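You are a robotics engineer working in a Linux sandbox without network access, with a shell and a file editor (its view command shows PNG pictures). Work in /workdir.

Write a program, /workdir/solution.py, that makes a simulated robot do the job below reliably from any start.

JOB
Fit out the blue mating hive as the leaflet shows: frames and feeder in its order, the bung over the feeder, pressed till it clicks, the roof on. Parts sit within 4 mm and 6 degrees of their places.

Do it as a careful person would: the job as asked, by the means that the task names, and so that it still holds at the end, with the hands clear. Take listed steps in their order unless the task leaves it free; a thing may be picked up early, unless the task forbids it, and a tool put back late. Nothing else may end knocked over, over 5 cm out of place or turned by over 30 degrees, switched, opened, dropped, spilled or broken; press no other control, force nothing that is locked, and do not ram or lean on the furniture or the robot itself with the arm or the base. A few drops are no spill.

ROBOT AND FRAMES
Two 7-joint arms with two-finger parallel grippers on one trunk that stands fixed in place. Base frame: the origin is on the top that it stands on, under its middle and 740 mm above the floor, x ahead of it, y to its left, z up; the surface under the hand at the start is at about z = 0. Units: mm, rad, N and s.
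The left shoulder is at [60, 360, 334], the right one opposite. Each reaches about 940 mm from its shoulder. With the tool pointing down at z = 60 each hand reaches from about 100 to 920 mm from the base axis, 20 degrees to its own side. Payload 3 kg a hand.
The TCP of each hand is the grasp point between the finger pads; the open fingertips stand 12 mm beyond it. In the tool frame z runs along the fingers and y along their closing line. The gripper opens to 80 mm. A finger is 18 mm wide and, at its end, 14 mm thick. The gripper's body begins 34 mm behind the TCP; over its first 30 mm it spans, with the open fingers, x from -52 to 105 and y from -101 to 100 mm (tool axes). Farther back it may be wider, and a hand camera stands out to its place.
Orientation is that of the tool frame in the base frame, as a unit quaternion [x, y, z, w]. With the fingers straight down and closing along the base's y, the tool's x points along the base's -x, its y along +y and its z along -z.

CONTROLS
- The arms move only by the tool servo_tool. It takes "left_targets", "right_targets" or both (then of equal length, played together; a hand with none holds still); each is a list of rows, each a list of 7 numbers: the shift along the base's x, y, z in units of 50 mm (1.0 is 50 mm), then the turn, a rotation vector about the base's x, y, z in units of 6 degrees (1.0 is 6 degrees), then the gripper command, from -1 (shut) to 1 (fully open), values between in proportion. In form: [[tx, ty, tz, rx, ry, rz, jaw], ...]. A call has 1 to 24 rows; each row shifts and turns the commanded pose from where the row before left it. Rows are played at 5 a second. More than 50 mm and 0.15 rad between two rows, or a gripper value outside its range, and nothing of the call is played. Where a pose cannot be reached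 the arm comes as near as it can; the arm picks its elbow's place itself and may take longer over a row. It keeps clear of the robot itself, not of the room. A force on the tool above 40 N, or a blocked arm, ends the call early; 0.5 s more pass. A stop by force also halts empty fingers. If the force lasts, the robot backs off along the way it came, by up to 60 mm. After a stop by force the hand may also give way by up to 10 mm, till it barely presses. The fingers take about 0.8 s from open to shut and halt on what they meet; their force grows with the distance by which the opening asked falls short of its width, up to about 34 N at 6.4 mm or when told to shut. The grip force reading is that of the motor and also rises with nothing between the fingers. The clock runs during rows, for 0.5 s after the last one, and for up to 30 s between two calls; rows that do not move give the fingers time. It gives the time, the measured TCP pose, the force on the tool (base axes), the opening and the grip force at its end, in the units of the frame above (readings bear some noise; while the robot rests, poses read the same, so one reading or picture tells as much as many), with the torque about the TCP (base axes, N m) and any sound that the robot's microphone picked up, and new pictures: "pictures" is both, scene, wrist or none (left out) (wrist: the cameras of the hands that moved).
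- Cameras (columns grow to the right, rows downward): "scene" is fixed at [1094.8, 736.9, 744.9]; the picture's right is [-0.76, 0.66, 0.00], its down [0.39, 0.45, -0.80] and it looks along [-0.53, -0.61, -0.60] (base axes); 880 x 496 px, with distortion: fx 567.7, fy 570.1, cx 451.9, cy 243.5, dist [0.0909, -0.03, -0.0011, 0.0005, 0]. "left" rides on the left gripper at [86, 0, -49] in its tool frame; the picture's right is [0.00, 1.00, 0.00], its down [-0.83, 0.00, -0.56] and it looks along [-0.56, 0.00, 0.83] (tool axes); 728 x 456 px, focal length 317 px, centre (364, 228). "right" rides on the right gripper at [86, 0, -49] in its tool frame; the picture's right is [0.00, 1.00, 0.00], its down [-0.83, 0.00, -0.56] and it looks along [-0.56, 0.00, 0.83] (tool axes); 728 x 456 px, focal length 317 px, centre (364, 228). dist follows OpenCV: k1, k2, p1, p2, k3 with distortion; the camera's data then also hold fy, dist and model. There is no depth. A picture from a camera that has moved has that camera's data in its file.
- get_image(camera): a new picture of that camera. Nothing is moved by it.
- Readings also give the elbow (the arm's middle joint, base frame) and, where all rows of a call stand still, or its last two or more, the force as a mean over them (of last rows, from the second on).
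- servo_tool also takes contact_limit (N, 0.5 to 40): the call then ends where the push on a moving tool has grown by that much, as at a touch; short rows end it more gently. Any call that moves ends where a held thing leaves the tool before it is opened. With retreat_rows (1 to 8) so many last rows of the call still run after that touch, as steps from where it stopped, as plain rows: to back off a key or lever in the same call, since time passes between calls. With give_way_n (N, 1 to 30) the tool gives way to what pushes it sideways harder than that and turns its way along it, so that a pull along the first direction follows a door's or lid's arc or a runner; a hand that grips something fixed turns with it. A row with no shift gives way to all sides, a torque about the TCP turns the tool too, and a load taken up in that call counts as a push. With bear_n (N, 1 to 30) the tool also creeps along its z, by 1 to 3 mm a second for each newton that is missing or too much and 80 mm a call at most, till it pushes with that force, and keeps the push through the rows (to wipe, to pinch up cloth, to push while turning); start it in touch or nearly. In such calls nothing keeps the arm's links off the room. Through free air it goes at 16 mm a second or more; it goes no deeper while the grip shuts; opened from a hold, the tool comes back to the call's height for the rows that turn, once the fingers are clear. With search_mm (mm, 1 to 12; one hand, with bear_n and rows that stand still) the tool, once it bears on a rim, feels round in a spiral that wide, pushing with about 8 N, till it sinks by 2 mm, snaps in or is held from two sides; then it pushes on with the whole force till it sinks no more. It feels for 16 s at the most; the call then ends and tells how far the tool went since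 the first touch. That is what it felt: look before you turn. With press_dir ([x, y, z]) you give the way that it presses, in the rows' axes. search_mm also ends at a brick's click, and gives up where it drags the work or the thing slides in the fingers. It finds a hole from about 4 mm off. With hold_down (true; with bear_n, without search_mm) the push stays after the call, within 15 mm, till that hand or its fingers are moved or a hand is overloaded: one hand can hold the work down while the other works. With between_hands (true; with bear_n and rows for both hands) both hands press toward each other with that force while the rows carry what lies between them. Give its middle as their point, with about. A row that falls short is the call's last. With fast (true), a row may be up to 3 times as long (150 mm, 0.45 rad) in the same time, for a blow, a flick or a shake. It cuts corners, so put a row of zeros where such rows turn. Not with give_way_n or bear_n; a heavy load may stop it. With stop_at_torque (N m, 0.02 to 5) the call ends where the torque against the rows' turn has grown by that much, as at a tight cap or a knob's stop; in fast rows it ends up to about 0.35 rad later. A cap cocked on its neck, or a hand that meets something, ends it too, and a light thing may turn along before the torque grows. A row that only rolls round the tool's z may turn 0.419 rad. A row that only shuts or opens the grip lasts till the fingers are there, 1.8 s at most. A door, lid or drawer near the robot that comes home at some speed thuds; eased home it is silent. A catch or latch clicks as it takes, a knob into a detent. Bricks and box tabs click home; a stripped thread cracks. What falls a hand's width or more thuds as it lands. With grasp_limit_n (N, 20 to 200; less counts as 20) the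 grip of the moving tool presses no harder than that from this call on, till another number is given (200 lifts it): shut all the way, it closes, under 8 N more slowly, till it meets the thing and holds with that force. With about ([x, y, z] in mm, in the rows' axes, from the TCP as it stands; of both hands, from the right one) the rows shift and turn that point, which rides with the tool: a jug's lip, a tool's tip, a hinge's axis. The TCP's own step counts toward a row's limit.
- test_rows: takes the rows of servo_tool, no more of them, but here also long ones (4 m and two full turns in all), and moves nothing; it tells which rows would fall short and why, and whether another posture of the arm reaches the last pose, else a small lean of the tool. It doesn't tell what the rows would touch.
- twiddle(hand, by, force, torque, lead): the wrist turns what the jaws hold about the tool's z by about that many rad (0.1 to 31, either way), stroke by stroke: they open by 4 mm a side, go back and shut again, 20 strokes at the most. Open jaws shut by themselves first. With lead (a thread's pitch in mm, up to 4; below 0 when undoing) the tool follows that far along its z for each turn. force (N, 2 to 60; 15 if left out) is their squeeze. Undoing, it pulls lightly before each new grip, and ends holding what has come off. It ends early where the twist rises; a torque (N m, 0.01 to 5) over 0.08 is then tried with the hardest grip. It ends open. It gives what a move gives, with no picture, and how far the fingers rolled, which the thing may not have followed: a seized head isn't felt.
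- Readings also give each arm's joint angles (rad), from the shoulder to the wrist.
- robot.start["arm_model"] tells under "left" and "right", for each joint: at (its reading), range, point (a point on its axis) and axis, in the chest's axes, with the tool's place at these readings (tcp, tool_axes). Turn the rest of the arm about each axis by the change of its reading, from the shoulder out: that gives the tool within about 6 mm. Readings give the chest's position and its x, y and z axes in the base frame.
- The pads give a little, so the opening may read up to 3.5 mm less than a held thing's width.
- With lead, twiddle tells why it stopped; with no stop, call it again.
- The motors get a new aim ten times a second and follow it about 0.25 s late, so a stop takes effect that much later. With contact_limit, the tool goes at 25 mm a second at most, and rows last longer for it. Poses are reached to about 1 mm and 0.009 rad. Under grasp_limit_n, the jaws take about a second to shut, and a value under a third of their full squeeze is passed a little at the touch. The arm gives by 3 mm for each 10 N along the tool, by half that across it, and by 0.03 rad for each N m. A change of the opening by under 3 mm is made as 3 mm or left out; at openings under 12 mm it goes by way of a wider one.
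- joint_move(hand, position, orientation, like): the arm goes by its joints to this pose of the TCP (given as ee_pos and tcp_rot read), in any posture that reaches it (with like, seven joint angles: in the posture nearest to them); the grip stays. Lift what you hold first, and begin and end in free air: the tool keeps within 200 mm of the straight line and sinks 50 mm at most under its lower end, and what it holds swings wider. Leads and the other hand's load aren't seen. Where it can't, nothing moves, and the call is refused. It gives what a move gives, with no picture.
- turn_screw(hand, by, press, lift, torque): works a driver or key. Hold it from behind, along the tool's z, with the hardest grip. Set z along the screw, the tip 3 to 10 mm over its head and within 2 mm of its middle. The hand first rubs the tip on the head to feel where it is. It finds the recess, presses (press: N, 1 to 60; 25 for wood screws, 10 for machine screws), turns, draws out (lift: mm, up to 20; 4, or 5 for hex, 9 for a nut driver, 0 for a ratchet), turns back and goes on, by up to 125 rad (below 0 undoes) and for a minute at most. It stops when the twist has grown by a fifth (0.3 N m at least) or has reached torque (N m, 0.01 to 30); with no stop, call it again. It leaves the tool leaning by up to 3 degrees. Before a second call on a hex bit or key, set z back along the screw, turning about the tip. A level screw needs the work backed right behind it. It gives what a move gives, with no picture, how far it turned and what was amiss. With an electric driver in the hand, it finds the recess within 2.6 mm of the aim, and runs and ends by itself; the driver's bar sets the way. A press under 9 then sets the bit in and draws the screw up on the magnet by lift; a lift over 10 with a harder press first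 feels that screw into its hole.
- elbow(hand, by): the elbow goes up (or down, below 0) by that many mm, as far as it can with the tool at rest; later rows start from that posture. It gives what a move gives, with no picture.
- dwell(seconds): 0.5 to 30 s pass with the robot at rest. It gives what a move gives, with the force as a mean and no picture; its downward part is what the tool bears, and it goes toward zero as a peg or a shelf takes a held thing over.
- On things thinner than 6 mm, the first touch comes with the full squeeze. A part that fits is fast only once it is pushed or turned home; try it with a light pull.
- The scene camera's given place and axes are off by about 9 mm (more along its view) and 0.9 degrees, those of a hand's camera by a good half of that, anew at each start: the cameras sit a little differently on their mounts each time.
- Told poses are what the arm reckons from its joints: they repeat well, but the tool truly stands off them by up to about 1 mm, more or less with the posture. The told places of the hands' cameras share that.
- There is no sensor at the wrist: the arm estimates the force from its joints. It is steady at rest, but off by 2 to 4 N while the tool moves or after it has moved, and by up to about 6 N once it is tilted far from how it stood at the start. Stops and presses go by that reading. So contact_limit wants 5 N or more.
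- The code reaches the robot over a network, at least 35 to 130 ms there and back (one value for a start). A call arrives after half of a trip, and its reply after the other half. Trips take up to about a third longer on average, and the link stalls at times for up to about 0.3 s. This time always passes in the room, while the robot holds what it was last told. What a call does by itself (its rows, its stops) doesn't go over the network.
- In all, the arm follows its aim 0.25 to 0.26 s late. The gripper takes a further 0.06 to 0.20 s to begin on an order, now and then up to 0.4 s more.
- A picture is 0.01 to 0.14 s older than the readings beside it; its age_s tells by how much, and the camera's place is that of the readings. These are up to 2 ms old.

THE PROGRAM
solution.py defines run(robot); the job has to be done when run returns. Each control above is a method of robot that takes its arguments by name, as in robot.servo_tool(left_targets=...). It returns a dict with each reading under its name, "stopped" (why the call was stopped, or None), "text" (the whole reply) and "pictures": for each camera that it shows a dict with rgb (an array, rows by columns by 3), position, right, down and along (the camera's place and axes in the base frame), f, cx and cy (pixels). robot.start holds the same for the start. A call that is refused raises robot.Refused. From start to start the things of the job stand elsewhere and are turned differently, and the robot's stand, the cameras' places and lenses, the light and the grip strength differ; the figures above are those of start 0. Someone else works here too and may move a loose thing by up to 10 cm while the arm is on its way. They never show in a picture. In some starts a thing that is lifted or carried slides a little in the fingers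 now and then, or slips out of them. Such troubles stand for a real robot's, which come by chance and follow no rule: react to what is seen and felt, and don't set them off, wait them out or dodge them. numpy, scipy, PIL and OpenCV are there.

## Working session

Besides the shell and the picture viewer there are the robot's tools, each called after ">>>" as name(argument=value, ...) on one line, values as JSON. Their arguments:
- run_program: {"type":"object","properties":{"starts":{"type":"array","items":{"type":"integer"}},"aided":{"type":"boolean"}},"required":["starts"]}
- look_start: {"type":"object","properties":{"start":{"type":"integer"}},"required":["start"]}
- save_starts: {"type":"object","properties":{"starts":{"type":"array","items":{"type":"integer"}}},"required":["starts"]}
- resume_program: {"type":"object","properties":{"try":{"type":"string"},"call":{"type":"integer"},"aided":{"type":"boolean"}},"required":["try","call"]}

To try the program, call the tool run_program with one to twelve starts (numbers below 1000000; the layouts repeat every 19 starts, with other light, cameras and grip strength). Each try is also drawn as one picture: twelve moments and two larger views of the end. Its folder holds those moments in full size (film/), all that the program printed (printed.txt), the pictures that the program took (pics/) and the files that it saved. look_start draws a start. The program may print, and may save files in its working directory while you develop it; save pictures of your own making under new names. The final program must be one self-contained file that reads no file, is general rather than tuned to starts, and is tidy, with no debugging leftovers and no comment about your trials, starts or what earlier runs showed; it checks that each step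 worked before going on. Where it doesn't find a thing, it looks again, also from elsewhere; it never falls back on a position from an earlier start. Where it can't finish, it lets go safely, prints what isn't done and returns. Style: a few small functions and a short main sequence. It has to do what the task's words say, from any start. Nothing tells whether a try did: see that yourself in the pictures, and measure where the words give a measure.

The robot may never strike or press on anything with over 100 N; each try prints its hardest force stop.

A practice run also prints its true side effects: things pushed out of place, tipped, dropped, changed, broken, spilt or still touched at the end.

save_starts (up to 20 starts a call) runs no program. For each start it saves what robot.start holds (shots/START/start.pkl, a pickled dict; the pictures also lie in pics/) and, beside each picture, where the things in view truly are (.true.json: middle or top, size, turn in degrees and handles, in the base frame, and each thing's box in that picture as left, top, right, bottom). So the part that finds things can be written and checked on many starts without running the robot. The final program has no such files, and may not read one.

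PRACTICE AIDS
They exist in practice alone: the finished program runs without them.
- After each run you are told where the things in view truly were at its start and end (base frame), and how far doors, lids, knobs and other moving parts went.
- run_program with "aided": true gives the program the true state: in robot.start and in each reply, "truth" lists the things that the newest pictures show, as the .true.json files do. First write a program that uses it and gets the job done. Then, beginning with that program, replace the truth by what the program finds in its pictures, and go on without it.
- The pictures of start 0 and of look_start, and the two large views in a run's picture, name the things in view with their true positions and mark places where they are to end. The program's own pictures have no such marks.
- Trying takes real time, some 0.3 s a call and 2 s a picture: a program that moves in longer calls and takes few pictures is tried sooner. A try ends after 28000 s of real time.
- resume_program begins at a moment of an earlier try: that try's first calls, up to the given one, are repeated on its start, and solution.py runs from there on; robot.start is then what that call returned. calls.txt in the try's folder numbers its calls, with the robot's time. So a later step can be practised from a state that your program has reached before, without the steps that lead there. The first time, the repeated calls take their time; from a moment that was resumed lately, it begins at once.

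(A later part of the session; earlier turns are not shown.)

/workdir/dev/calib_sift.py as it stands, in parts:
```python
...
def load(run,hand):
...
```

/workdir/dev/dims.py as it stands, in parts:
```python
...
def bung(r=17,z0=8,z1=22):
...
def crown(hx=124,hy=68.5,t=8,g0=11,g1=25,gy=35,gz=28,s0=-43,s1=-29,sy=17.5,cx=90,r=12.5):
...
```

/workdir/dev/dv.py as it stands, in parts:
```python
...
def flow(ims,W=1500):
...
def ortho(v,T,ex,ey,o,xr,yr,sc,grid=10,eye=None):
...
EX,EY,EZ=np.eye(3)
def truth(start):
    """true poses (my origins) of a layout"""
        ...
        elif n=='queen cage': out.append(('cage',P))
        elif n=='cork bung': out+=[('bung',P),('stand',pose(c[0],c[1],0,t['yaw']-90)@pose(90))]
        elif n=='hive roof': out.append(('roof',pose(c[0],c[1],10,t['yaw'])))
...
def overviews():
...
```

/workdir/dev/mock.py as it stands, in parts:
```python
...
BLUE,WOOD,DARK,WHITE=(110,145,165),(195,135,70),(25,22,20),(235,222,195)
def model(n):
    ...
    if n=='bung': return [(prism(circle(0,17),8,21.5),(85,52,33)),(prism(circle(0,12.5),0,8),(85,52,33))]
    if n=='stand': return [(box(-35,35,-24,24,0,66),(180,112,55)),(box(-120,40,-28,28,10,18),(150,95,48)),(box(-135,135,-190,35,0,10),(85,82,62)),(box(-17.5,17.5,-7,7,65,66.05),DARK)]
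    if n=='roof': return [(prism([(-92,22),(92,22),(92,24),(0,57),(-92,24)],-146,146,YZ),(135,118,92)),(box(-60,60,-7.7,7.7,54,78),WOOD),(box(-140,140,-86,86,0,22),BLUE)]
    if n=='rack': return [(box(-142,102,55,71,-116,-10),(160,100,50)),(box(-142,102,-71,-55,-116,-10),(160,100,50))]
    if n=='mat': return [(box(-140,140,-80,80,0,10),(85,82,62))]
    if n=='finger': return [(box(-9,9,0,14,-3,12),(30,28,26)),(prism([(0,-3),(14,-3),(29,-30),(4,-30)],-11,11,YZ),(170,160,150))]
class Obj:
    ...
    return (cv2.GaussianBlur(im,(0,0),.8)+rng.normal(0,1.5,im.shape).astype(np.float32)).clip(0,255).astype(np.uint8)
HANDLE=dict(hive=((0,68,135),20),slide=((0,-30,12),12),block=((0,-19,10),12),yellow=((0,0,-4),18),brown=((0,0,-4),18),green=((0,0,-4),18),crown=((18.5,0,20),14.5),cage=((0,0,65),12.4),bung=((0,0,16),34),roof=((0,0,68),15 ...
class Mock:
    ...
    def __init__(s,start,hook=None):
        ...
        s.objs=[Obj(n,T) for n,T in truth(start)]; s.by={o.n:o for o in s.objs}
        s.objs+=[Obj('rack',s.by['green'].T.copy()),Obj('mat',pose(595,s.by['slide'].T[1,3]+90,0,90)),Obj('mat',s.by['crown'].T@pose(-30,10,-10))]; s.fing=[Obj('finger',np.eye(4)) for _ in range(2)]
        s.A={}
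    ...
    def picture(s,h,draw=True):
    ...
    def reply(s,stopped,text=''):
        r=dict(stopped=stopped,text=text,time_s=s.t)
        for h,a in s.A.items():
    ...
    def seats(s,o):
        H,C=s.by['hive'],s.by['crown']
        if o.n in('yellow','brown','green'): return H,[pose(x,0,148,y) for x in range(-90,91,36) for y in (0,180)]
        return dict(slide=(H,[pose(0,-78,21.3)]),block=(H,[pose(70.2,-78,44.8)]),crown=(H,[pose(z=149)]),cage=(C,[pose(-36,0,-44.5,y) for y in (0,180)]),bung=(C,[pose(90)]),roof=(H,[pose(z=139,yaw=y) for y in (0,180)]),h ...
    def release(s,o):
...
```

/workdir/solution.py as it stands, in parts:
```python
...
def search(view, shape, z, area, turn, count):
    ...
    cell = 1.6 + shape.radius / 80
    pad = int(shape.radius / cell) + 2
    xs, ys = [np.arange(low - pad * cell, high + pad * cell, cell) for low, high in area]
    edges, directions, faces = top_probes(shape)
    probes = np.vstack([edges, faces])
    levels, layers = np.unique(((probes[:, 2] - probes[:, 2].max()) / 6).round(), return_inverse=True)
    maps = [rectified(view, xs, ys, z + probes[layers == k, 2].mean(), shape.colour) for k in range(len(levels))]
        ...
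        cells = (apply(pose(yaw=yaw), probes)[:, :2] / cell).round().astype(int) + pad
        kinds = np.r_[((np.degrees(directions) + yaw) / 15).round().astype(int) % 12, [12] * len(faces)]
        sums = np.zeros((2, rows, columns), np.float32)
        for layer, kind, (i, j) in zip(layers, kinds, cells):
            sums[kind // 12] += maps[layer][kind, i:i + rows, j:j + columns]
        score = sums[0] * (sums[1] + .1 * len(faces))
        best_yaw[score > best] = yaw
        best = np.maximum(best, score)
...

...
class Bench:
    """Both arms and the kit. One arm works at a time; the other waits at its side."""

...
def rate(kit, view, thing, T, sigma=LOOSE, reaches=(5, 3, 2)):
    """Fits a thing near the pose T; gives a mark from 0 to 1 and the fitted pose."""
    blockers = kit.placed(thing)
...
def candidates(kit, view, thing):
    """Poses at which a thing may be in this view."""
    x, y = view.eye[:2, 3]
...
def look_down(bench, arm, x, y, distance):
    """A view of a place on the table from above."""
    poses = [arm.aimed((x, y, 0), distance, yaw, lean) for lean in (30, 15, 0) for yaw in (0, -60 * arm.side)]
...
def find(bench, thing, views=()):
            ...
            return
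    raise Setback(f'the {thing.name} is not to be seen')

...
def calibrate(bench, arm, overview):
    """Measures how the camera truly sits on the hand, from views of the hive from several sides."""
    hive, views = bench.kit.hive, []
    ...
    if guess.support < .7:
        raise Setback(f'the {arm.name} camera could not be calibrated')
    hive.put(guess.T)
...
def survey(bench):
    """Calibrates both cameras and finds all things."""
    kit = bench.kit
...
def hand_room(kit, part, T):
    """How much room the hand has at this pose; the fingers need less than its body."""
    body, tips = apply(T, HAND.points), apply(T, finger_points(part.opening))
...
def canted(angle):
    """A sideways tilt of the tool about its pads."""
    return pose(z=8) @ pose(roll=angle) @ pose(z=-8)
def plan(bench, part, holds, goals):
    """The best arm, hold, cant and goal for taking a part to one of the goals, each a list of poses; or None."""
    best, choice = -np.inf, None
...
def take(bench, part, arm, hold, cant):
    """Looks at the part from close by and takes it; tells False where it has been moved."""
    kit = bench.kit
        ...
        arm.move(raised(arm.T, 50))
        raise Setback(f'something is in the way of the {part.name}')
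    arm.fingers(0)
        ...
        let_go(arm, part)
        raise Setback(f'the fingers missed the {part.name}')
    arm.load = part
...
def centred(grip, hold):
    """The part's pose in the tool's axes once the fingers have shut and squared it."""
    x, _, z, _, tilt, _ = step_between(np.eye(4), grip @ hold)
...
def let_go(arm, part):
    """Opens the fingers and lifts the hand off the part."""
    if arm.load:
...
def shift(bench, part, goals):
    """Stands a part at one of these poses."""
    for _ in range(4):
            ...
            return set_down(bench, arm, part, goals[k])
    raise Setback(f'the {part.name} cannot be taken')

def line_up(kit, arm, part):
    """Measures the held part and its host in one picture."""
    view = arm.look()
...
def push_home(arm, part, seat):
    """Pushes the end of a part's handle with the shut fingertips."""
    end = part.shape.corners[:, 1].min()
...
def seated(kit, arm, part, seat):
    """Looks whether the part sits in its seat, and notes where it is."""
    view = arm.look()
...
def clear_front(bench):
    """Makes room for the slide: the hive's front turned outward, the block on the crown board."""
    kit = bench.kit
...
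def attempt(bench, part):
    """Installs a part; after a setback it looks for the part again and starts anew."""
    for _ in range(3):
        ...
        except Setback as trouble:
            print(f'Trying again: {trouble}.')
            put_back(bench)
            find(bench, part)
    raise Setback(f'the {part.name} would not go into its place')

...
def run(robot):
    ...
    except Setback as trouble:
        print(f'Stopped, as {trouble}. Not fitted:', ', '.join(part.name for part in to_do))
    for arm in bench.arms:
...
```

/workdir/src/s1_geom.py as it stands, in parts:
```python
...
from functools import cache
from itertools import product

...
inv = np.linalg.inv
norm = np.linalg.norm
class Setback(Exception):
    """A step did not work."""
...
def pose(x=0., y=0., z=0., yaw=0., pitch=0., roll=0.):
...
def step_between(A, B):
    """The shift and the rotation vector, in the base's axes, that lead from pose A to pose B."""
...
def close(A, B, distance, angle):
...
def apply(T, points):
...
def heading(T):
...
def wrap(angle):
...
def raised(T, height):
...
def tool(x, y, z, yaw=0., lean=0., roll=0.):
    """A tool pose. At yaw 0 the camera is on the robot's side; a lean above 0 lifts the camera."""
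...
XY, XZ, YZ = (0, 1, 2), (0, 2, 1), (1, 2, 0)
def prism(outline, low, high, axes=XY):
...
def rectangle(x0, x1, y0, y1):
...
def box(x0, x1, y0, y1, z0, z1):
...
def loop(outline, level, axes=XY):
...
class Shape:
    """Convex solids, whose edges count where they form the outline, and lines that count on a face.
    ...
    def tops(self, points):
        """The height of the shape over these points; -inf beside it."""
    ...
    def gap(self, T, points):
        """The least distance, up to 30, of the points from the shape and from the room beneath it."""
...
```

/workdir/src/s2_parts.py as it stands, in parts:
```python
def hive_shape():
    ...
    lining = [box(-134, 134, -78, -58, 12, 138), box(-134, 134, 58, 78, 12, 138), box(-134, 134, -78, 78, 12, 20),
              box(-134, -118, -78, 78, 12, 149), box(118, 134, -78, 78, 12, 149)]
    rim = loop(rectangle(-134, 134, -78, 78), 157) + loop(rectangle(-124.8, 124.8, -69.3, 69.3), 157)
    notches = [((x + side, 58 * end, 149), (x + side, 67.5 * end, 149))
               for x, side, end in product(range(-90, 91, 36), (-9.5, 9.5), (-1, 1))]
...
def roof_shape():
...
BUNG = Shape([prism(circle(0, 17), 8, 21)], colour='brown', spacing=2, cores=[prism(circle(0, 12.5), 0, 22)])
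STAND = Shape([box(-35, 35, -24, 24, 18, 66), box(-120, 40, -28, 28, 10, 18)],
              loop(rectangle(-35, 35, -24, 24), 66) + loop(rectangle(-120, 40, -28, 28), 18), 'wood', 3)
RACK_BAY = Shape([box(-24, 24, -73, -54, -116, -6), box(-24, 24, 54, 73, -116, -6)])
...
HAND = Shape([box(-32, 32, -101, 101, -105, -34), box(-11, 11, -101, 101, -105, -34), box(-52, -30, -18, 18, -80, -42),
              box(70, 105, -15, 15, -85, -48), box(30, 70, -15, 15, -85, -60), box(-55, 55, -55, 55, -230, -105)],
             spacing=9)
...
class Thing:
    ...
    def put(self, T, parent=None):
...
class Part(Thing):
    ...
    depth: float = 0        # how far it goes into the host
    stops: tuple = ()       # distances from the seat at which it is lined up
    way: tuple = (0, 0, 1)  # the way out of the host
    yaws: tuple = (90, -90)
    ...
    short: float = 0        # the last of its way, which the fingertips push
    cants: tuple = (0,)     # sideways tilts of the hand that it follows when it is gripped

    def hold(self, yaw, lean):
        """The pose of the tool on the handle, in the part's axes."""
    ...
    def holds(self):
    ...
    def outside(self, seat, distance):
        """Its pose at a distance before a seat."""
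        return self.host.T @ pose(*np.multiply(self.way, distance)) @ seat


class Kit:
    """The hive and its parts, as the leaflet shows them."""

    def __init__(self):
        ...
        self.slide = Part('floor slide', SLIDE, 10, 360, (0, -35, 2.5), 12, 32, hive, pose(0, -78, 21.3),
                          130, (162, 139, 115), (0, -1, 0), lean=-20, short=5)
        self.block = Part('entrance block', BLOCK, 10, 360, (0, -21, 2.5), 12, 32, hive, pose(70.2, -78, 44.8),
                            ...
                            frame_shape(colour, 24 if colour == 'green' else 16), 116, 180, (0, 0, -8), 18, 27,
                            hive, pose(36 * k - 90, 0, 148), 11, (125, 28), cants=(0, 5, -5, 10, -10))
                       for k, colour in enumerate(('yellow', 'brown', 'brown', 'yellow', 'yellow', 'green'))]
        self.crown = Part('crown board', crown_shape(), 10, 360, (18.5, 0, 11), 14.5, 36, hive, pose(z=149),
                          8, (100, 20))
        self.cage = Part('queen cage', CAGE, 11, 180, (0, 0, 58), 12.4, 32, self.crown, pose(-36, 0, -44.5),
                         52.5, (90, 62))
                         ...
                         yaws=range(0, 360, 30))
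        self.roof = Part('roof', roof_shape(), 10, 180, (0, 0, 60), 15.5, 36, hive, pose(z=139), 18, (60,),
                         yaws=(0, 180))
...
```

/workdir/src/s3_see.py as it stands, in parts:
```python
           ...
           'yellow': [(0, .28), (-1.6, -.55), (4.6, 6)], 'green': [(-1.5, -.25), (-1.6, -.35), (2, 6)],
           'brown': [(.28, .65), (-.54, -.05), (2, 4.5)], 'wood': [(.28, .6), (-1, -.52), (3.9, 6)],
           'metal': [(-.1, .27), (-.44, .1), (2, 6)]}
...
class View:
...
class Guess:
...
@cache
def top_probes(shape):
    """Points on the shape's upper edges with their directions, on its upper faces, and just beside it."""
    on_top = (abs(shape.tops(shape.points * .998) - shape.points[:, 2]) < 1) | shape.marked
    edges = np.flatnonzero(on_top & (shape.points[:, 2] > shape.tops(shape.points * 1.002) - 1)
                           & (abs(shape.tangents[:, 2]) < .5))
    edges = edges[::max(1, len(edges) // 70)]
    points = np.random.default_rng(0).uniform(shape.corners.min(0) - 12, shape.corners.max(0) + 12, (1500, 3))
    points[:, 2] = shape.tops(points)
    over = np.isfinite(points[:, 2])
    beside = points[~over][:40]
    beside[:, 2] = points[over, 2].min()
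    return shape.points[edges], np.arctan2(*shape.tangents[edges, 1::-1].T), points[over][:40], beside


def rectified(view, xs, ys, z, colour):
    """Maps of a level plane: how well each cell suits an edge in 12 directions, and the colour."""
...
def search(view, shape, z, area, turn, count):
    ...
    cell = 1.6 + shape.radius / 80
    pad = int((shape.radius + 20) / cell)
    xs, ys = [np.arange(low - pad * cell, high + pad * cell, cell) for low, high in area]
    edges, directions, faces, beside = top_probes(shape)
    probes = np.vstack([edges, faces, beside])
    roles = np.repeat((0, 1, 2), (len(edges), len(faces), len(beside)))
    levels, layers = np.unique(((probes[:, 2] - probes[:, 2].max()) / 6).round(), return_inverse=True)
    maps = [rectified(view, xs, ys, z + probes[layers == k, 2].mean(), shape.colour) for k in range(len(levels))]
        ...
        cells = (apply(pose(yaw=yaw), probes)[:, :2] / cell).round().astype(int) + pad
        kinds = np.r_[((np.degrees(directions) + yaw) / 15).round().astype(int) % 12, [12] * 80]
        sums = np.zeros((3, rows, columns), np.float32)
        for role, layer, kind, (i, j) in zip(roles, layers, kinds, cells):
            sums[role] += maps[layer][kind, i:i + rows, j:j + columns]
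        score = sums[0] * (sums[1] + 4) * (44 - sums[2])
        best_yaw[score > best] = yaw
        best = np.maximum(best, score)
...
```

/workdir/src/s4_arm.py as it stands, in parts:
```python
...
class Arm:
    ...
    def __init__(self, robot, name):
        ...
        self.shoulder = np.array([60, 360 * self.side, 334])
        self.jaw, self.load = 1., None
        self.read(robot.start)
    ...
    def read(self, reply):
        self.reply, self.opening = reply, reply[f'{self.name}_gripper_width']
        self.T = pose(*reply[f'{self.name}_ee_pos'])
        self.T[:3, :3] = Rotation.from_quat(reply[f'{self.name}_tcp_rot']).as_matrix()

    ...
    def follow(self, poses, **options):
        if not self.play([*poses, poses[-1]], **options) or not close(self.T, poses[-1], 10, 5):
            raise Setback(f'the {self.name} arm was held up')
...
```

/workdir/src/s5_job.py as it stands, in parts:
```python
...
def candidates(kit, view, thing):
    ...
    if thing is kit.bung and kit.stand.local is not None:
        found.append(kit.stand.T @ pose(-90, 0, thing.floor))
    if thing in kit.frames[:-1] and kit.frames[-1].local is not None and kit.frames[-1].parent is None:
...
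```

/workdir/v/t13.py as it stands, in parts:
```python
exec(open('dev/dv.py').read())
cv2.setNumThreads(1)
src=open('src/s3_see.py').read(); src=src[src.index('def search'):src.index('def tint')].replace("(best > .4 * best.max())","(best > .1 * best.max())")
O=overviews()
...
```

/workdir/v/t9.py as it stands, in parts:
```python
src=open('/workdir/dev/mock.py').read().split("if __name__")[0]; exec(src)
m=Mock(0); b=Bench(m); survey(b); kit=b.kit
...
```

```bash
cd /workdir && export OMP_NUM_THREADS=1 && python3 - <<'E'
s=open('src/s3_see.py').read()
a=s.index("@cache\ndef top_probes"); b=s.index("def rectified")
s=s[:a]+'''@cache
def top_probes(shape):
    """Points on the shape's upper edges with their directions, and points on its upper faces."""
    on_top = (abs(shape.tops(shape.points * .998) - shape.points[:, 2]) < 1) | shape.marked
    edges = np.flatnonzero(on_top & (shape.points[:, 2] > shape.tops(shape.points * 1.002) - 1)
                           & (abs(shape.tangents[:, 2]) < .5))
    edges = edges[::max(1, len(edges) // 70)]
    faces = np.random.default_rng(0).uniform(shape.corners.min(0), shape.corners.max(0), (600, 3))
    faces[:, 2] = shape.tops(faces)
    faces = faces[np.isfinite(faces[:, 2])][:40]
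    return shape.points[edges], np.arctan2(shape.tangents[edges, 1], shape.tangents[edges, 0]), faces


'''+s[b:]
s=s.replace("""    pad = int((shape.radius + 20) / cell)
""","""    pad = int(shape.radius / cell) + 2
""")
s=s.replace("""    edges, directions, faces, beside = top_probes(shape)
    probes = np.vstack([edges, faces, beside])
    roles = np.repeat((0, 1, 2), (len(edges), len(faces), len(beside)))
""","""    edges, directions, faces = top_probes(shape)
    probes = np.vstack([edges, faces])
""")
s=s.replace("""[12] * 80]
        sums = np.zeros((3, rows, columns), np.float32)
        for role, layer, kind, (i, j) in zip(roles, layers, kinds, cells):
            sums[role] += maps[layer][kind, i:i + rows, j:j + columns]
        score = sums[0] * (sums[1] + 4) * (44 - sums[2])
""","""[12] * len(faces)]
        sums = np.zeros((2, rows, columns), np.float32)
        for layer, kind, (i, j) in zip(layers, kinds, cells):
            sums[kind // 12] += maps[layer][kind, i:i + rows, j:j + columns]
        score = sums[0] * abs(sums[0]) * (sums[1] + 10)
""").replace("(best > .4 * best.max())","(best > .25 * best.max())")
open('src/s3_see.py','w').write(s)
s=open('src/s2_parts.py').read()
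s=s.replace("""STAND = Shape([box(-35, 35, -24, 24, 18, 66), box(-120, 40, -28, 28, 10, 18)],
              loop(rectangle(-35, 35, -24, 24), 66) + loop(rectangle(-120, 40, -28, 28), 18), 'wood', 3)""","""STAND = Shape([box(5, 75, -24, 24, 18, 66), box(-80, 80, -28, 28, 10, 18)],
              loop(rectangle(5, 75, -24, 24), 66) + loop(rectangle(-80, 80, -28, 28), 18), 'wood', 3)""")
open('src/s2_parts.py','w').write(s)
s=open('src/s5_job.py').read().replace("pose(-90, 0, thing.floor)","pose(-50, 0, thing.floor)"); open('src/s5_job.py','w').write(s)
s=open('dev/dv.py').read().replace("t['yaw']-90)@pose(90))","t['yaw']-90)@pose(50))"); open('dev/dv.py','w').write(s)
s=open('dev/mock.py').read().replace("if n=='stand': return [","if n=='stand': return [(b+[40,0,0],c) for b,c in [").replace("(box(-17.5,17.5,-7,7,65,66.05),DARK)]","(box(-17.5,17.5,-7,7,65,66.05),DARK)]]"); open('dev/mock.py','w').write(s)
E
sed -i 's/src=open(.src\/s3_see.py.).read(); .*/src=open("src\/s3_see.py").read(); src=src[src.index("def search"):src.index("def tint")]/; s/exec(src.replace(.*/exec(src.replace("1.6 + shape.radius \/ 80",f))/; s/for n in (.hive.*/for n in ("stand","bung","cage"):/' v/t13.py; python3 v/t13.py "1.6 + shape.radius / 80" "1.4+shape.radius/100"; python3 - <<'E'
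exec(open('/workdir/dev/dv.py').read())
e,d,f=top_probes(STAND); print(len(e),np.unique(e[:,2],return_counts=True),np.unique(f[:,2].round(),return_counts=True))
for st,vs in overviews():
  T=dict(truth(st))['stand']; out=[]
  for v in vs:
    p=v.project(apply(T,f),v.eye)
    if v.inside(p).all():
        c=np.log(v.sample(p[None])[0]+6); out.append(np.median(np.c_[c[:,0]-c[:,1],c[:,2]-c[:,1],c[:,1]],0).round(2))
  print(st,*out)
E
```

```text
1.6 + shape.radius / 80
   stand 2,0 0,0 2 0,2 0,0 4,5 1,X 6,16 0,2 11,7
   bung 0,0 0,0 2 0,0 0,0 0,0 0,X 0,0 0,0 0,0
   cage 0,0 0,0 0 0,0 0,0 0,0 1 0 0,0 0,0
1.4+shape.radius/100
   stand 2,0 2,0 1 0,5 0,0 17,3 1,X 5,17 0,1 9,11
   bung 0,0 0,0 0 0,0 0,0 0,0 0,X 0,0 0,0 0,0
   cage 0,0 0,0 0 0,0 0,0 0,0 1 0 0,0 1,0
71 (array([18., 66.]), array([48, 23])) (array([18., 66.]), array([24, 16]))
5 [ 0.51 -0.73  4.44] [ 0.42 -0.57  4.34]
15 [ 0.47 -0.67  4.43] [ 0.46 -0.56  4.24]
2 [ 0.5  -0.83  3.63]
10 [ 0.51 -0.79  4.43] [ 0.52 -0.69  4.35]
13 [ 0.49 -0.71  4.23] [ 0.39 -0.5   4.42]
9 [ 0.51 -0.85  4.5 ] [ 0.49 -0.71  4.44]
0 [ 0.44 -0.59  4.62]
1 [ 0.44 -0.63  4.28] [ 0.49 -0.74  4.41]
6 [ 0.45 -0.6   4.58] [ 0.53 -0.76  4.48]
9 [ 0.44 -0.64  4.57] [ 0.51 -0.84  4.44]
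```

```bash
cd /workdir && export OMP_NUM_THREADS=1 && cat > v/t12.py <<'E'
exec(open('dev/dv.py').read())
O=overviews(); ims=[]
for i in (0,1):
    st,vs=O[i]
    for v in vs: ims.append(ortho(v,np.eye(4),EY,-EX,(0,0,0),(-330,720),(-720,-150),.7,grid=100))
cv2.imwrite('v/a.png',flow(ims))
for st in range(19):
  for c in ('scene','left','right'):
    for t in json.load(open(f'shots/{st}/pics/000_{c}.true.json'))['things']:
        if 'leaflet' in t['name'] or (st==1 and 'hive board' in t['name'] and c=='scene'): print(st,t)
E
python3 v/t12.py
```

```text
1 {'name': 'left hive board', 'centre': [524.0, -132.0, 33.0], 'size': [280.0, 304.0, 66.0], 'yaw': 96.0, 'tilt': 0, 'foot_top_z': [0.0, 66.0], 'box': [272, 144, 412, 248]}
1 {'name': 'front hive board', 'centre': [595.0, 211.0, 5.0], 'size': [280.0, 160.0, 10.0], 'yaw': 84.0, 'tilt': 0, 'foot_top_z': [0.0, 10.0], 'box': [328, 236, 454, 362]}
1 {'name': 'right hive board', 'centre': [480.0, 529.0, 54.0], 'size': [260.0, 336.0, 108.0], 'yaw': 87.0, 'tilt': 0, 'foot_top_z': [0.0, 108.0], 'box': [405, 267, 687, 501]}
6 {'name': 'hive leaflet', 'centre': [219.0, -68.0, 133.0], 'size': [420.0, 193.0, 265.0], 'yaw': 88.0, 'tilt': 0, 'foot_top_z': [0.0, 265.0], 'box': [380, 81, 534, 199]}
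6 {'name': 'hive leaflet', 'centre': [219.0, -68.0, 133.0], 'size': [420.0, 193.0, 265.0], 'yaw': 88.0, 'tilt': 0, 'foot_top_z': [0.0, 265.0]}
6 {'name': 'hive leaflet', 'centre': [219.0, -68.0, 133.0], 'size': [420.0, 193.0, 265.0], 'yaw': 88.0, 'tilt': 0, 'foot_top_z': [0.0, 265.0]}
12 {'name': 'hive leaflet', 'centre': [215.0, -85.0, 133.0], 'size': [420.0, 193.0, 265.0], 'yaw': 89.0, 'tilt': 0, 'foot_top_z': [0.0, 265.0], 'box': [163, 139, 383, 345]}
12 {'name': 'hive leaflet', 'centre': [215.0, -85.0, 133.0], 'size': [420.0, 193.0, 265.0], 'yaw': 89.0, 'tilt': 0, 'foot_top_z': [0.0, 265.0], 'box': [0, 16, 14, 45]}
12 {'name': 'hive leaflet', 'centre': [215.0, -85.0, 133.0], 'size': [420.0, 193.0, 265.0], 'yaw': 89.0, 'tilt': 0, 'foot_top_z': [0.0, 265.0]}
14 {'name': 'hive leaflet', 'centre': [219.0, -86.0, 133.0], 'size': [420.0, 193.0, 265.0], 'yaw': 91.0, 'tilt': 0, 'foot_top_z': [0.0, 265.0], 'box': [389, 49, 541, 203]}
14 {'name': 'hive leaflet', 'centre': [219.0, -86.0, 133.0], 'size': [420.0, 193.0, 265.0], 'yaw': 91.0, 'tilt': 0, 'foot_top_z': [0.0, 265.0]}
14 {'name': 'hive leaflet', 'centre': [219.0, -86.0, 133.0], 'size': [420.0, 193.0, 265.0], 'yaw': 91.0, 'tilt': 0, 'foot_top_z': [0.0, 265.0]}
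```

View /workdir/v/a.png

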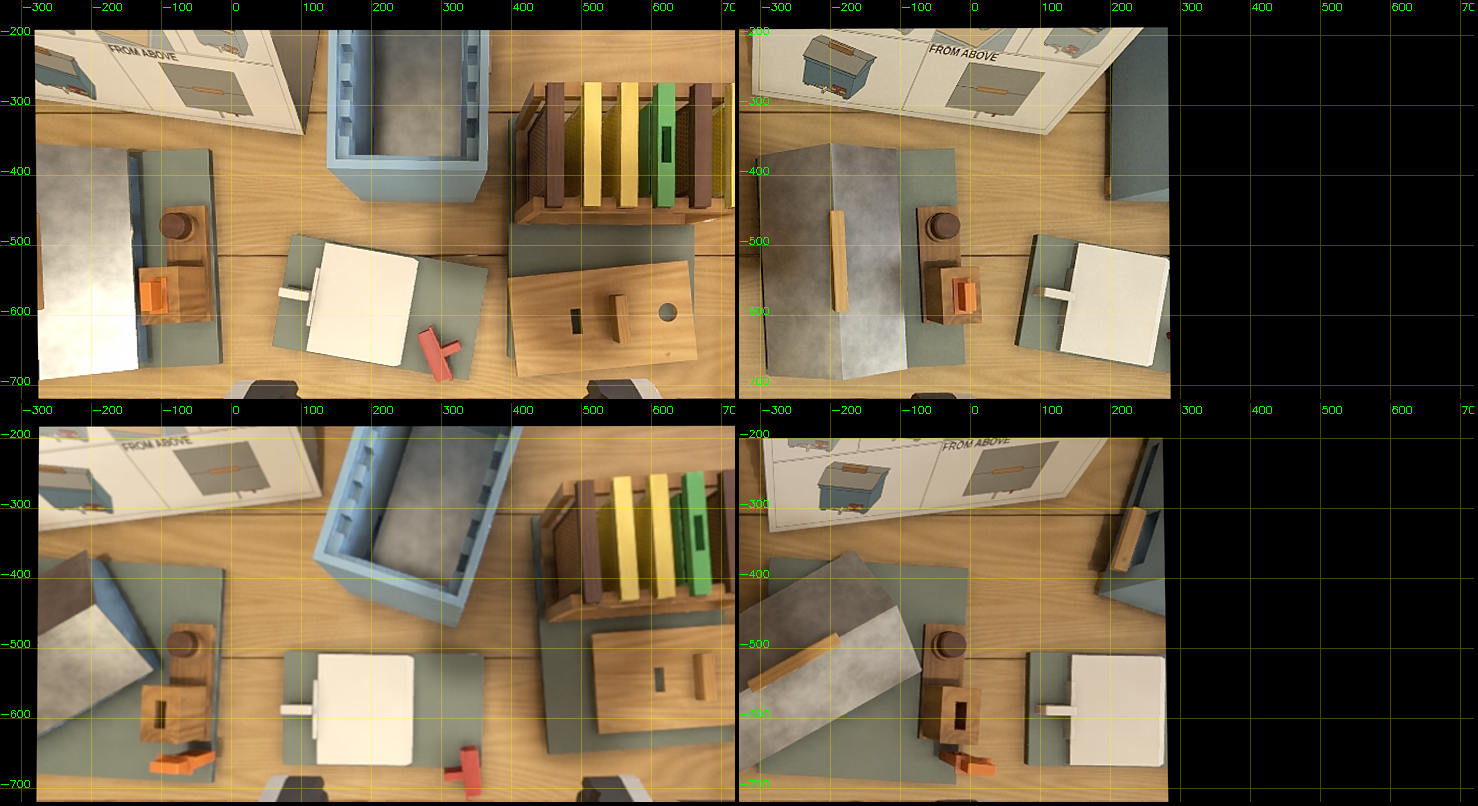

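```bash
cd /workdir && export OMP_NUM_THREADS=1 && python3 - <<'E'
s=open('src/s2_parts.py').read()
s=s.replace("box(-134, -118, -78, 78, 12, 149), box(118, 134, -78, 78, 12, 149)","box(-134, -118, -78, 78, 12, 150), box(118, 134, -78, 78, 12, 150)")
s=s.replace("58 * end, 149), (x + side, 67.5 * end, 149)","58 * end, 149.5), (x + side, 67.5 * end, 149.5)")
s=s.replace("    stops: tuple = ()       # distances from the seat at which it is lined up\n","    stops: tuple = ()       # two distances from the seat at which it is lined up\n")
s=s.replace("130, (162, 139, 115)","130, (162, 139)")
s=s.replace("pose(36 * k - 90, 0, 148), 11, (125, 28), cants=(0, 5, -5, 10, -10))","pose(36 * k - 90, 0, 150), 8, (125, 24), cants=(0, 5, -5, 9, -9, 12, -12))")
s=s.replace("hive, pose(z=149),\n                          8, (100, 20))","hive, pose(z=150),\n                          7, (100, 18))")
s=s.replace("pose(-36, 0, -44.5)","pose(-36, 0, -44.5)")
s=s.replace("Part('roof', roof_shape(), 10, 180, (0, 0, 60), 15.5, 36, hive, pose(z=139), 18, (60,),","Part('roof', roof_shape(), 11, 180, (0, 0, 60), 15.5, 36, hive, pose(z=147), 12, (60, 25),")
s=s.replace("""        return self.host.T @ pose(*np.multiply(self.way, distance)) @ seat
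""","""        return self.host.T @ pose(*np.multiply(self.way, distance)) @ seat

    def distance(self, seat):
        \"\"\"How far it still has to go into its host.\"\"\"
        return (apply(inv(self.host.T), self.T[:3, 3]) - seat[:3, 3]) @ self.way
""")
s=s.replace("""    cants: tuple = (0,)     # sideways tilts of the hand that it follows when it is gripped
""","""    cants: tuple = (0,)     # sideways tilts of the hand that it follows when it is gripped
    home: np.ndarray = None
""")
open('src/s2_parts.py','w').write(s)
s=open('src/s3_see.py').read()
s=s.replace("'wood': [(.28, .6), (-1, -.52), (3.9, 6)]","'wood': [(.28, .62), (-1, -.48), (3.5, 6)]")
s+='''

def covered_table(views, blockers, area):
    """The points of the table in an area that no view shows as bare wood, as far as they are seen."""
    cells = np.mgrid[slice(*area[0], 3), slice(*area[1], 3), :1][..., 0].transpose(1, 2, 0).astype(float)
    seen, bare = np.zeros((2, *cells.shape[:2]), bool)
    for view in views:
        shown = view.shows(cells.reshape(-1, 3), view.eye, blockers).reshape(seen.shape)
        red, _, blue = np.moveaxis(np.log(view.sample(view.project(cells, view.eye)) + 6), -1, 0)
        seen |= shown
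        bare |= shown & (red - blue > .7 * np.percentile((red - blue)[shown], 75)) if shown.any() else False
    return cells[cv2.morphologyEx(np.uint8(seen & ~bare), cv2.MORPH_OPEN, np.ones((5, 5))) > 0]
'''
open('src/s3_see.py','w').write(s)
s=open('src/s4_arm.py').read()
s=s.replace("self.jaw, self.load = 1., None","self.jaw, self.load, self.clicked = 1., None, False")
s=s.replace("""        self.T = pose(*reply[f'{self.name}_ee_pos'])
""","""        self.clicked |= any(sound in str(reply.get('heard')) for sound in ('snap', 'click'))
        self.T = pose(*reply[f'{self.name}_ee_pos'])
""")
s=s.replace("not close(self.T, poses[-1], 10, 5)","not close(self.T, poses[-1], 15, 5)")
open('src/s4_arm.py','w').write(s)
E
cat > src/s5_job.py <<'E'


# ---------------------------------------------------------------- finding things

LOOSE = (5, 5, 2, 1, 1, 5)            # spreads of a pose: of a thing that was roughly seen,
STANDING = (8, 8, .2, .05, .05, 3)    # of the hive on the table,
KNOWN = (2, 2, .6, .12, .12, .8)      # of a thing that was seen from near by,
HELD = (1.5, .1, 1, .15, 1, .12)      # and of a part between the fingers, in the tool's axes
NEAR, FAR = (8, 5, 3, 2), (22, 14, 8, 5, 3, 2)


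class Bench:
    """Both arms and the kit. One arm works at a time; the other waits at its side."""

    def __init__(self, robot):
        self.arms = [Arm(robot, 'left'), Arm(robot, 'right')]
        self.kit = Kit()

    def park(self, arm):
        home = tool(320, 600 * arm.side, 430, arm.easy_yaw((320, 600 * arm.side)))
        if not close(arm.T, home, 30, 30):
            arm.travel(home, self.kit)

    def use(self, arm):
        self.park(self.arms[arm is self.arms[0]])
        return arm

    def look_down(self, x, y, distance=380, arm=None):
        """A view of a place on the table from above."""
        arm = arm or self.arms[int(y < -60)]
        poses = [arm.aimed((x, y, 0), distance, yaw, lean) for lean in (30, 15, 0) for yaw in (0, -60 * arm.side)]
        arm.set_opening(80)
        self.use(arm).travel(max(poses, key=lambda T: min(arm.ease(T), 15)), self.kit)
        return arm.look()


def best(marked):
    return max(marked, key=lambda pair: pair[0], default=(0, None))


def rate(kit, view, thing, T, sigma=LOOSE, reaches=(5, 3, 2)):
    """Fits a thing near the pose T; gives a mark from 0 to 1 and the fitted pose."""
    blockers = kit.placed(thing)
    guess = Guess(thing.shape, T, sigma)
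    fit([view], [guess], blockers, reaches=reaches)
    taken = any(norm(other[:3, 3] - guess.T[:3, 3]) < 8 and shape.colour == thing.shape.colour
                for shape, other in blockers)
    return guess.support * (1 + tint(view, thing.shape, guess.T, blockers)) / 2 * (not taken), guess.T


def candidates(kit, view, thing):
    """Poses at which a thing may be in this view."""
    area = (180, 760), (view.eye[1, 3] - 560, view.eye[1, 3] + 560)
    feeder = kit.frames[-1]
    if thing in kit.frames[:-1] and thing.local is None:
        return [feeder.T @ pose(40 * k) for k in range(-5, 6)]
    found = search(view, thing.shape, thing.floor, area, thing.turn, 5)
    if thing is kit.stand:
        for T in search(view, BUNG, kit.bung.floor, area, 1, 3):
            found += search(view, STAND, 0, T[:2, 3:] + (-60, 60), 360, 2)
    if thing is kit.bung:
        found.append(kit.stand.T @ pose(-50, 0, thing.floor))
    return found


def spot(kit, views, thing):
    """The mark and the pose of the best match for a thing; one that is partly hidden counts less."""
    matches = []
    for view in views:
        for mark, T in (rate(kit, view, thing, T) for T in candidates(kit, view, thing)):
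            shown = view.shows(apply(T, top_probes(thing.shape)[0]), view.eye, kit.placed(thing)).mean()
            matches.append((mark * min(1, .5 + .6 * shown), T))
    return best(matches)


def find(bench, thing, views=()):
    """Finds a thing in the given views or from other places; a doubtful match gets a closer look."""
    places = [] if thing.local is None else [thing.T[:2, 3]]
    places += [(x, y, 470) for x in (540, 400) for y in (150, 520, -250)]
    for views in chain([views], ([bench.look_down(*place)] for place in places)):
        mark, T = spot(bench.kit, views, thing)
        if .5 < mark < .74:
            mark, T = spot(bench.kit, [bench.look_down(*T[:2, 3], 360)], thing)
        if mark > .66:
            return thing.put(T)
    raise Setback(f'the {thing.name} is not to be seen')


def refresh(bench, thing, arm=None):
    """Measures a thing that lies flat anew; gives the view."""
    view = bench.look_down(*thing.T[:2, 3], 420, arm)
    flat = pose(*thing.T[:2, 3], thing.floor, heading(thing.T))
    mark, T = best(rate(bench.kit, view, thing, flat, STANDING, reaches) for reaches in (NEAR, FAR))
    if mark > .6:
        thing.put(T)
    else:
        find(bench, thing, [view])
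    return view


def calibrate(bench, arm, overview):
    """Measures how the camera truly sits on the hand, from views of the hive from several sides."""
    hive, views = bench.kit.hive, [overview]
    middle = apply(hive.T, [0, 0, 100])
    for turn, wish in ((90, 0), (0, 25), (-90, -5)):
        poses = [arm.aimed(middle, 320, arm.easy_yaw(middle) + turn * arm.side, lean)
                 for lean in sorted(range(-25, 45, 5), key=lambda lean: abs(lean - wish))]
        bench.use(arm).travel(max(poses, key=lambda T: min(arm.ease(T), 25)), bench.kit)
        views.append(arm.look())
    trials = []
    for turn, depth in product((0, 180), (0, -14, 14)):
        for view in views:
            view.eye = view.tool @ arm.mount @ pose(z=depth)
        guess = Guess(hive.shape, pose(*hive.T[:2, 3], hive.floor, heading(hive.T) + turn), STANDING)
        shift = fit(views, [guess], slack=(8, .6), reaches=(16, 10, 6, 4, 3, 2))
        trials.append((2 * guess.found - guess.sought, guess, arm.mount @ pose(z=depth) @ shift))
    _, guess, arm.mount = best(trials)
    if guess.support < .7:
        raise Setback(f'the {arm.name} camera could not be calibrated')
    hive.put(guess.T)
    overview.eye = overview.tool @ arm.mount


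def survey(bench):
    """Calibrates both cameras and finds all things."""
    kit, views = bench.kit, []
    for arm, y in zip(bench.arms[::-1], (-230, 340)):
        arm.travel(arm.aimed((510, y, 0), 540, 0, 30), kit)
        views.append(arm.look())
    find(bench, kit.hive, views)
    for arm, view in zip(bench.arms[::-1], views):
        calibrate(bench, arm, view)
    for thing in (kit.stand, kit.frames[-1], *kit.parts):
        if thing.local is None:
            find(bench, thing, views)
    for frame in kit.frames:
        kit.things.append(Thing('rack', RACK_BAY, 0, 180))
        kit.things[-1].put(frame.T)


# ---------------------------------------------------------------- taking and putting

def hand_room(kit, part, T):
    """How much room the hand has at this pose; the fingers need less than its body."""
    body, tips = apply(T, HAND.points), apply(T, finger_points(part.opening))
    return min(kit.room(body, part), kit.room(tips, part) + 8, body[:, 2].min() - 10)


def canted(angle):
    """A sideways tilt of the tool about its pads."""
    return pose(z=8) @ pose(roll=angle) @ pose(z=-8)


def plan(bench, part, holds, goals):
    """The best arm, hold, cant and goal for taking a part to one of the goals, each a list of poses; or None."""
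    choices = []
    for yaw, lean in holds:
        hold = part.hold(yaw, lean)
        rooms = {cant: hand_room(bench.kit, part, part.T @ hold @ canted(cant)) for cant in part.cants}
        cant = max(rooms, key=lambda cant: min(rooms[cant], 7) - abs(cant) / 20)
        start = part.T @ hold @ canted(cant)
        for k, goal in enumerate(goals if rooms[cant] > 3 else []):
            room = min(rooms[cant], *(hand_room(bench.kit, part, T @ hold) for T in goal))
            for arm in bench.arms:
                ease = min(arm.ease(T) for T in (start, raised(start, 60), *(T @ hold for T in goal)))
                turning = abs(wrap(heading(goal[0]) - heading(part.T)))
                mark = 2 * min(room, 14) + min(ease, 30) - abs(lean) / 2 - turning / 40 + 5 * (arm.side > 0)
                if room > 3 and ease > 0:
                    choices.append((mark, (arm, hold, canted(cant), k)))
    return best(choices)[1]


def take(bench, part, arm, hold, cant):
    """Looks at the part from close by and takes it; tells False where it has been moved."""
    kit = bench.kit
    arm.set_opening(part.opening)
    bench.use(arm).travel(raised(part.T @ hold @ cant, 60), kit)
    view, expected = arm.look(), part.T
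    mark, T = best(rate(kit, view, part, expected, LOOSE, reaches) for reaches in (NEAR, FAR))
    if mark < .55:
        find(bench, part)
        return False
    part.put(pose(*T[:3, 3], heading(expected)) if part.turn == 1 else T)
    if not close(expected, part.T, 12, 8):
        return False
    grasp = part.T @ hold @ cant
    arm.move(raised(grasp, 35))
    if arm.feel(grasp, 5) > 3:
        arm.move(raised(arm.T, 50))
        raise Setback(f'something is in the way of the {part.name}')
    arm.fingers(0)
    if abs(arm.opening - part.width + .5) > 2.5:
        let_go(arm, part)
        raise Setback(f'the fingers missed the {part.name}')
    arm.load, arm.clicked = part, False
    part.home = part.T if part.home is None else part.home
    part.put(arm.T @ centred(inv(arm.T @ inv(cant)) @ part.T, hold), arm)
    arm.follow([raised(arm.T, 5), *arm.line(raised(arm.T, 10), raised(arm.T @ inv(cant), 24), 15, 6)])
    return True


def centred(grip, hold):
    """The part's pose in the tool's axes once the fingers have shut and squared it."""
    x, _, z, _, tilt, _ = step_between(np.eye(4), grip @ hold)
    return pose(x, 0, z, pitch=tilt) @ inv(hold)


def release(arm, part):
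    if arm.load:
        arm.load = None
        part.put(part.T)
    arm.fingers(part.opening if part.opening > 30 else part.width + 5)


def let_go(arm, part):
    """Opens the fingers and lifts the hand off the part."""
    release(arm, part)
    arm.move(raised(arm.T, 60) @ pose(z=-10))


def set_down(bench, arm, part, goal):
    """Stands the held part at a pose, or on what it meets there."""
    target = goal @ inv(part.local)
    arm.travel(raised(target, 25), bench.kit)
    arm.feel(raised(target, -1), 2.5, 7)
    let_go(arm, part)


def shift(bench, part, goals):
    """Stands a part at one of these poses."""
    for _ in range(3):
        choice = plan(bench, part, part.holds(), [[T] for T in goals])
        if not choice:
            break
        arm, hold, cant, k = choice
        if take(bench, part, arm, hold, cant):
            return set_down(bench, arm, part, goals[k])
    raise Setback(f'the {part.name} cannot be taken')


# ---------------------------------------------------------------- fitting

NUDGES = [(0, 0, 0), (.5, .8, 1), (-.5, -.8, -1), (-1, 1.2, 2), (1, -1.2, -2)]


def line_up(kit, arm, part):
    """Measures the held part and its host in one picture."""
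    view = arm.look()
    held, host = Guess(part.shape, part.T, HELD, arm.T), Guess(part.host.shape, part.host.T, KNOWN)
    fit([view], [held, host], kit.placed(part, part.host), slack=(.5, .15), reaches=(12, *NEAR))
    part.put(held.T, arm)
    part.host.put(host.T, part.host.parent)


def insert(kit, arm, part, seat):
    """Brings the held part to its seat; where it is blocked, it backs off and lines up anew."""
    def target(distance, nudge=(0, 0, 0)):
        aside = part.host.T[:3, :3] @ (nudge * (1 - np.abs(part.way)))
        return pose(*aside) @ part.outside(seat, distance) @ inv(part.local)

    arm.travel(target(part.stops[0]), kit)
    line_up(kit, arm, part)
    for nudge in NUDGES:
        arm.move(target(part.stops[1]), 20)
        line_up(kit, arm, part)
        arm.move(target(part.depth + 3, nudge))
        arm.feel(target(max(part.depth - 8, 1), nudge), 1.5)
        if part.short:
            line_up(kit, arm, part)
        if part.distance(seat) > part.depth - 3:
            continue
        for force in (9, 12):
            if part.distance(seat) > part.short + 1.5:
                arm.feel(target(part.short - .5), 4 if part.depth > 30 else 1.5, force)
        if part.distance(seat) < part.short + (5 if part is kit.bung else 3):
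            return
    arm.move(target(part.stops[0]), 20)
    raise Setback(f'the {part.name} is blocked')


def press(arm):
    """Presses the held bung down till it clicks."""
    arm.play([arm.T] * 8, bear_n=30, press_dir=[0, 0, -1])
    for step in (1, 2):
        if not arm.clicked:
            arm.play(arm.line(arm.T, raised(arm.T, -16), step))
    if not arm.clicked:
        raise Setback('the bung did not click')


def push_home(arm, part, seat):
    """Pushes the end of a part's handle with the shut fingertips."""
    end = part.shape.corners[:, 1].min()
    touch = raised(tool(0, end - 12, 2.5, 90, part.lean), 15)
    release(arm, part)
    arm.move(part.outside(seat, part.short + 8) @ touch)
    arm.fingers(0)
    arm.feel(part.outside(seat, -1) @ touch, 2, 12)
    arm.move(part.outside(seat, 10) @ touch)
    arm.move(raised(arm.T, 60))


def seated(kit, arm, part, seat):
    """Looks whether the part sits in its seat, and notes where it is."""
    view, guesses = arm.look(), []
    for distance in (0, min(part.depth, 12)):
        own, host = Guess(part.shape, part.outside(seat, distance), LOOSE), Guess(part.host.shape, part.host.T, KNOWN)
        fit([view], [own, host], kit.placed(part, part.host))
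        guesses.append((own.support, own, host))
    support, own, host = best(guesses)
    part.host.put(host.T, part.host.parent)
    part.put(own.T)
    leeway = 3 if host.found else 10
    good = support > .5 and abs(part.distance(seat)) < 2.5 and close(own.T, part.outside(seat, 0), leeway, 5)
    if good:
        part.put(part.outside(seat, 0), part.host)
    return good


def clear_front(bench):
    """Makes room for the slide: the hive's front turned outward, the block on the crown board."""
    kit = bench.kit
    hive, block, slide = kit.hive, kit.block, kit.slide
    lane = np.mgrid[-85:86:10, -290:-100:10, 15:16].reshape(3, -1).T
    if abs(wrap(heading(hive.T) - 90)) > 20 or kit.room(apply(hive.T, lane), hive, block, slide) < 0:
        y = hive.T[1, 3]
        views = [bench.look_down(450, y + side, 450) for side in (-150, 120)]
        covered = covered_table(views, kit.placed(), ((270, 540), (y - 290, y + 290)))

        def free(T):
            room = min(kit.room(apply(T, lane), hive, block, slide), kit.room(apply(T, hive.shape.corners), hive))
            return min(room, 3 * hive.shape.gap(T, covered)) - norm(T[:2, 3] - (400, y)) / 100

        shift(bench, hive, [max((pose(x, y + dy, 0, 90) for x in range(370, 421, 10) for dy in range(-120, 121, 4)),
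                                key=free)])
        refresh(bench, hive)
    if block.shape.gap(block.T, apply(hive.T, lane)) < 5:
        shift(bench, block, [kit.crown.T @ pose(x, 0, 8) @ pose(yaw=90 - heading(kit.crown.T)) for x in (-85, 55)])


def install(bench, part):
    """Takes a part to its seat and tells whether it sits there; False also where it was only made ready."""
    kit = bench.kit
    if part is kit.slide:
        clear_front(bench)
    seats = part.seats()
    goals = [[part.outside(seat, d) for d in (part.stops[0], part.short)] for seat in seats]
    choice = plan(bench, part, part.holds() if part.lean is None else [(90, part.lean)], goals)
    if not choice and part.lean is not None:
        spot_before = part.outside(part.seat, part.depth + (25 if part is kit.slide else 110))
        shift(bench, part, [raised(spot_before, part.floor - spot_before[2, 3])])
        return False
    if not choice:
        raise Setback(f'the {part.name} cannot be taken')
    arm, hold, cant, k = choice
    if part is kit.roof:
        refresh(bench, kit.hive, arm)
    if not take(bench, part, arm, hold, cant):
        return False
    insert(kit, arm, part, seats[k])
    if part is kit.bung:
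        press(arm)
    if part.short:
        push_home(arm, part, seats[k])
    else:
        let_go(arm, part)
    return seated(kit, arm, part, seats[k])


def attempt(bench, part):
    """Installs a part; after a setback it looks for the part again and starts anew."""
    for _ in range(3):
        try:
            if install(bench, part):
                return
        except Setback as trouble:
            print(f'Trying again: {trouble}.')
            put_back(bench)
            find(bench, part)
    raise Setback(f'the {part.name} would not go into its place')


def put_back(bench):
    for arm in bench.arms:
        if arm.load:
            set_down(bench, arm, arm.load, arm.load.home)


def run(robot):
    bench = Bench(robot)
    to_do = list(bench.kit.parts)
    try:
        survey(bench)
        while to_do:
            attempt(bench, to_do[0])
            to_do.pop(0)
    except Setback as trouble:
        print(f'Stopped, as {trouble}. Not fitted:', ', '.join(part.name for part in to_do))
    for arm in bench.arms:
        bench.park(arm)
E
sed -i 's/^from itertools import product/from itertools import chain, product/' src/s1_geom.py
python3 - <<'E'
s=open('/workdir/dev/mock.py').read()
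s=s.replace("hive=((0,68,135),20)","hive=((0,68,125),20)").replace("pose(x,0,148,y)","pose(x,0,150,y)").replace("[pose(z=149)]","[pose(z=150)]").replace("pose(z=139,yaw=y)","pose(z=146,yaw=y)")
s=s.replace("r=dict(stopped=stopped,text=text,time_s=s.t)","r=dict(stopped=stopped,text=text,time_s=s.t,heard=text or None)")
s=s.replace("s.fing=[","s.objs+=[Obj('leaflet',pose(219,s.by['stand'].T[1,3]-45,0,90))]; s.fing=[")
s=s.replace("    if n=='mat':","    if n=='leaflet': return [(prism([(-96,0),(96,0),(70,265)],-210,210,YZ),WHITE)]\n    if n=='mat':")
open('/workdir/dev/mock.py','w').write(s)
E
cat > dev/mocks.sh <<'E'
#!/bin/bash
cd /workdir; export OMP_NUM_THREADS=1; a=("$@"); n=$(( (${#a[@]}+1)/2 ))
(timeout 570 python3 dev/mock.py ${a[@]:0:$n} > v/m1.txt 2>&1 &  timeout 570 python3 dev/mock.py ${a[@]:$n} > v/m2.txt 2>&1; wait); cat v/m1.txt v/m2.txt | grep -v -e ' grip ' -e ' seat ' -e ' down ' -e '== start' | cut -c1-130
E
chmod +x dev/mocks.sh; dev/mocks.sh 1 3 4 5 12 15 18 0
```

```text
END 1 sim 356 calls 177 pics 61 real 22 seated 12 warn 0
END 3 sim 350 calls 175 pics 61 real 22 seated 12 warn 0
Stopped, as the hive body is not to be seen. Not fitted: floor slide, entrance block, yellow frame, brown frame, brown frame, yell
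END 4 sim 46 calls 17 pics 12 real 4 seated 0 warn 0
   MOCK t=17 !!arms near
Trying again: the floor slide cannot be taken.
Trying again: the floor slide cannot be taken.
Trying again: the floor slide cannot be taken.
Stopped, as the floor slide would not go into its place. Not fitted: floor slide, entrance block, yellow frame, brown frame, brown
END 5 sim 102 calls 37 pics 16 real 13 seated 0 warn 1
Stopped, as the entrance block would not go into its place. Not fitted: entrance block, yellow frame, brown frame, brown frame, ye
END 12 sim 183 calls 83 pics 25 real 15 seated 1 warn 0
   MOCK t=16 !!arms near
Trying again: the crown board cannot be taken.
Trying again: the crown board cannot be taken.
Trying again: the crown board cannot be taken.
Stopped, as the crown board would not go into its place. Not fitted: crown board, queen cage, bung, roof
END 15 sim 319 calls 153 pics 52 real 20 seated 8 warn 1
Stopped, as the entrance block would not go into its place. Not fitted: entrance block, yellow frame, brown frame, brown frame, ye
END 18 sim 231 calls 100 pics 29 real 16 seated 1 warn 0
END 0 sim 377 calls 174 pics 61 real 21 seated 12 warn 0
```

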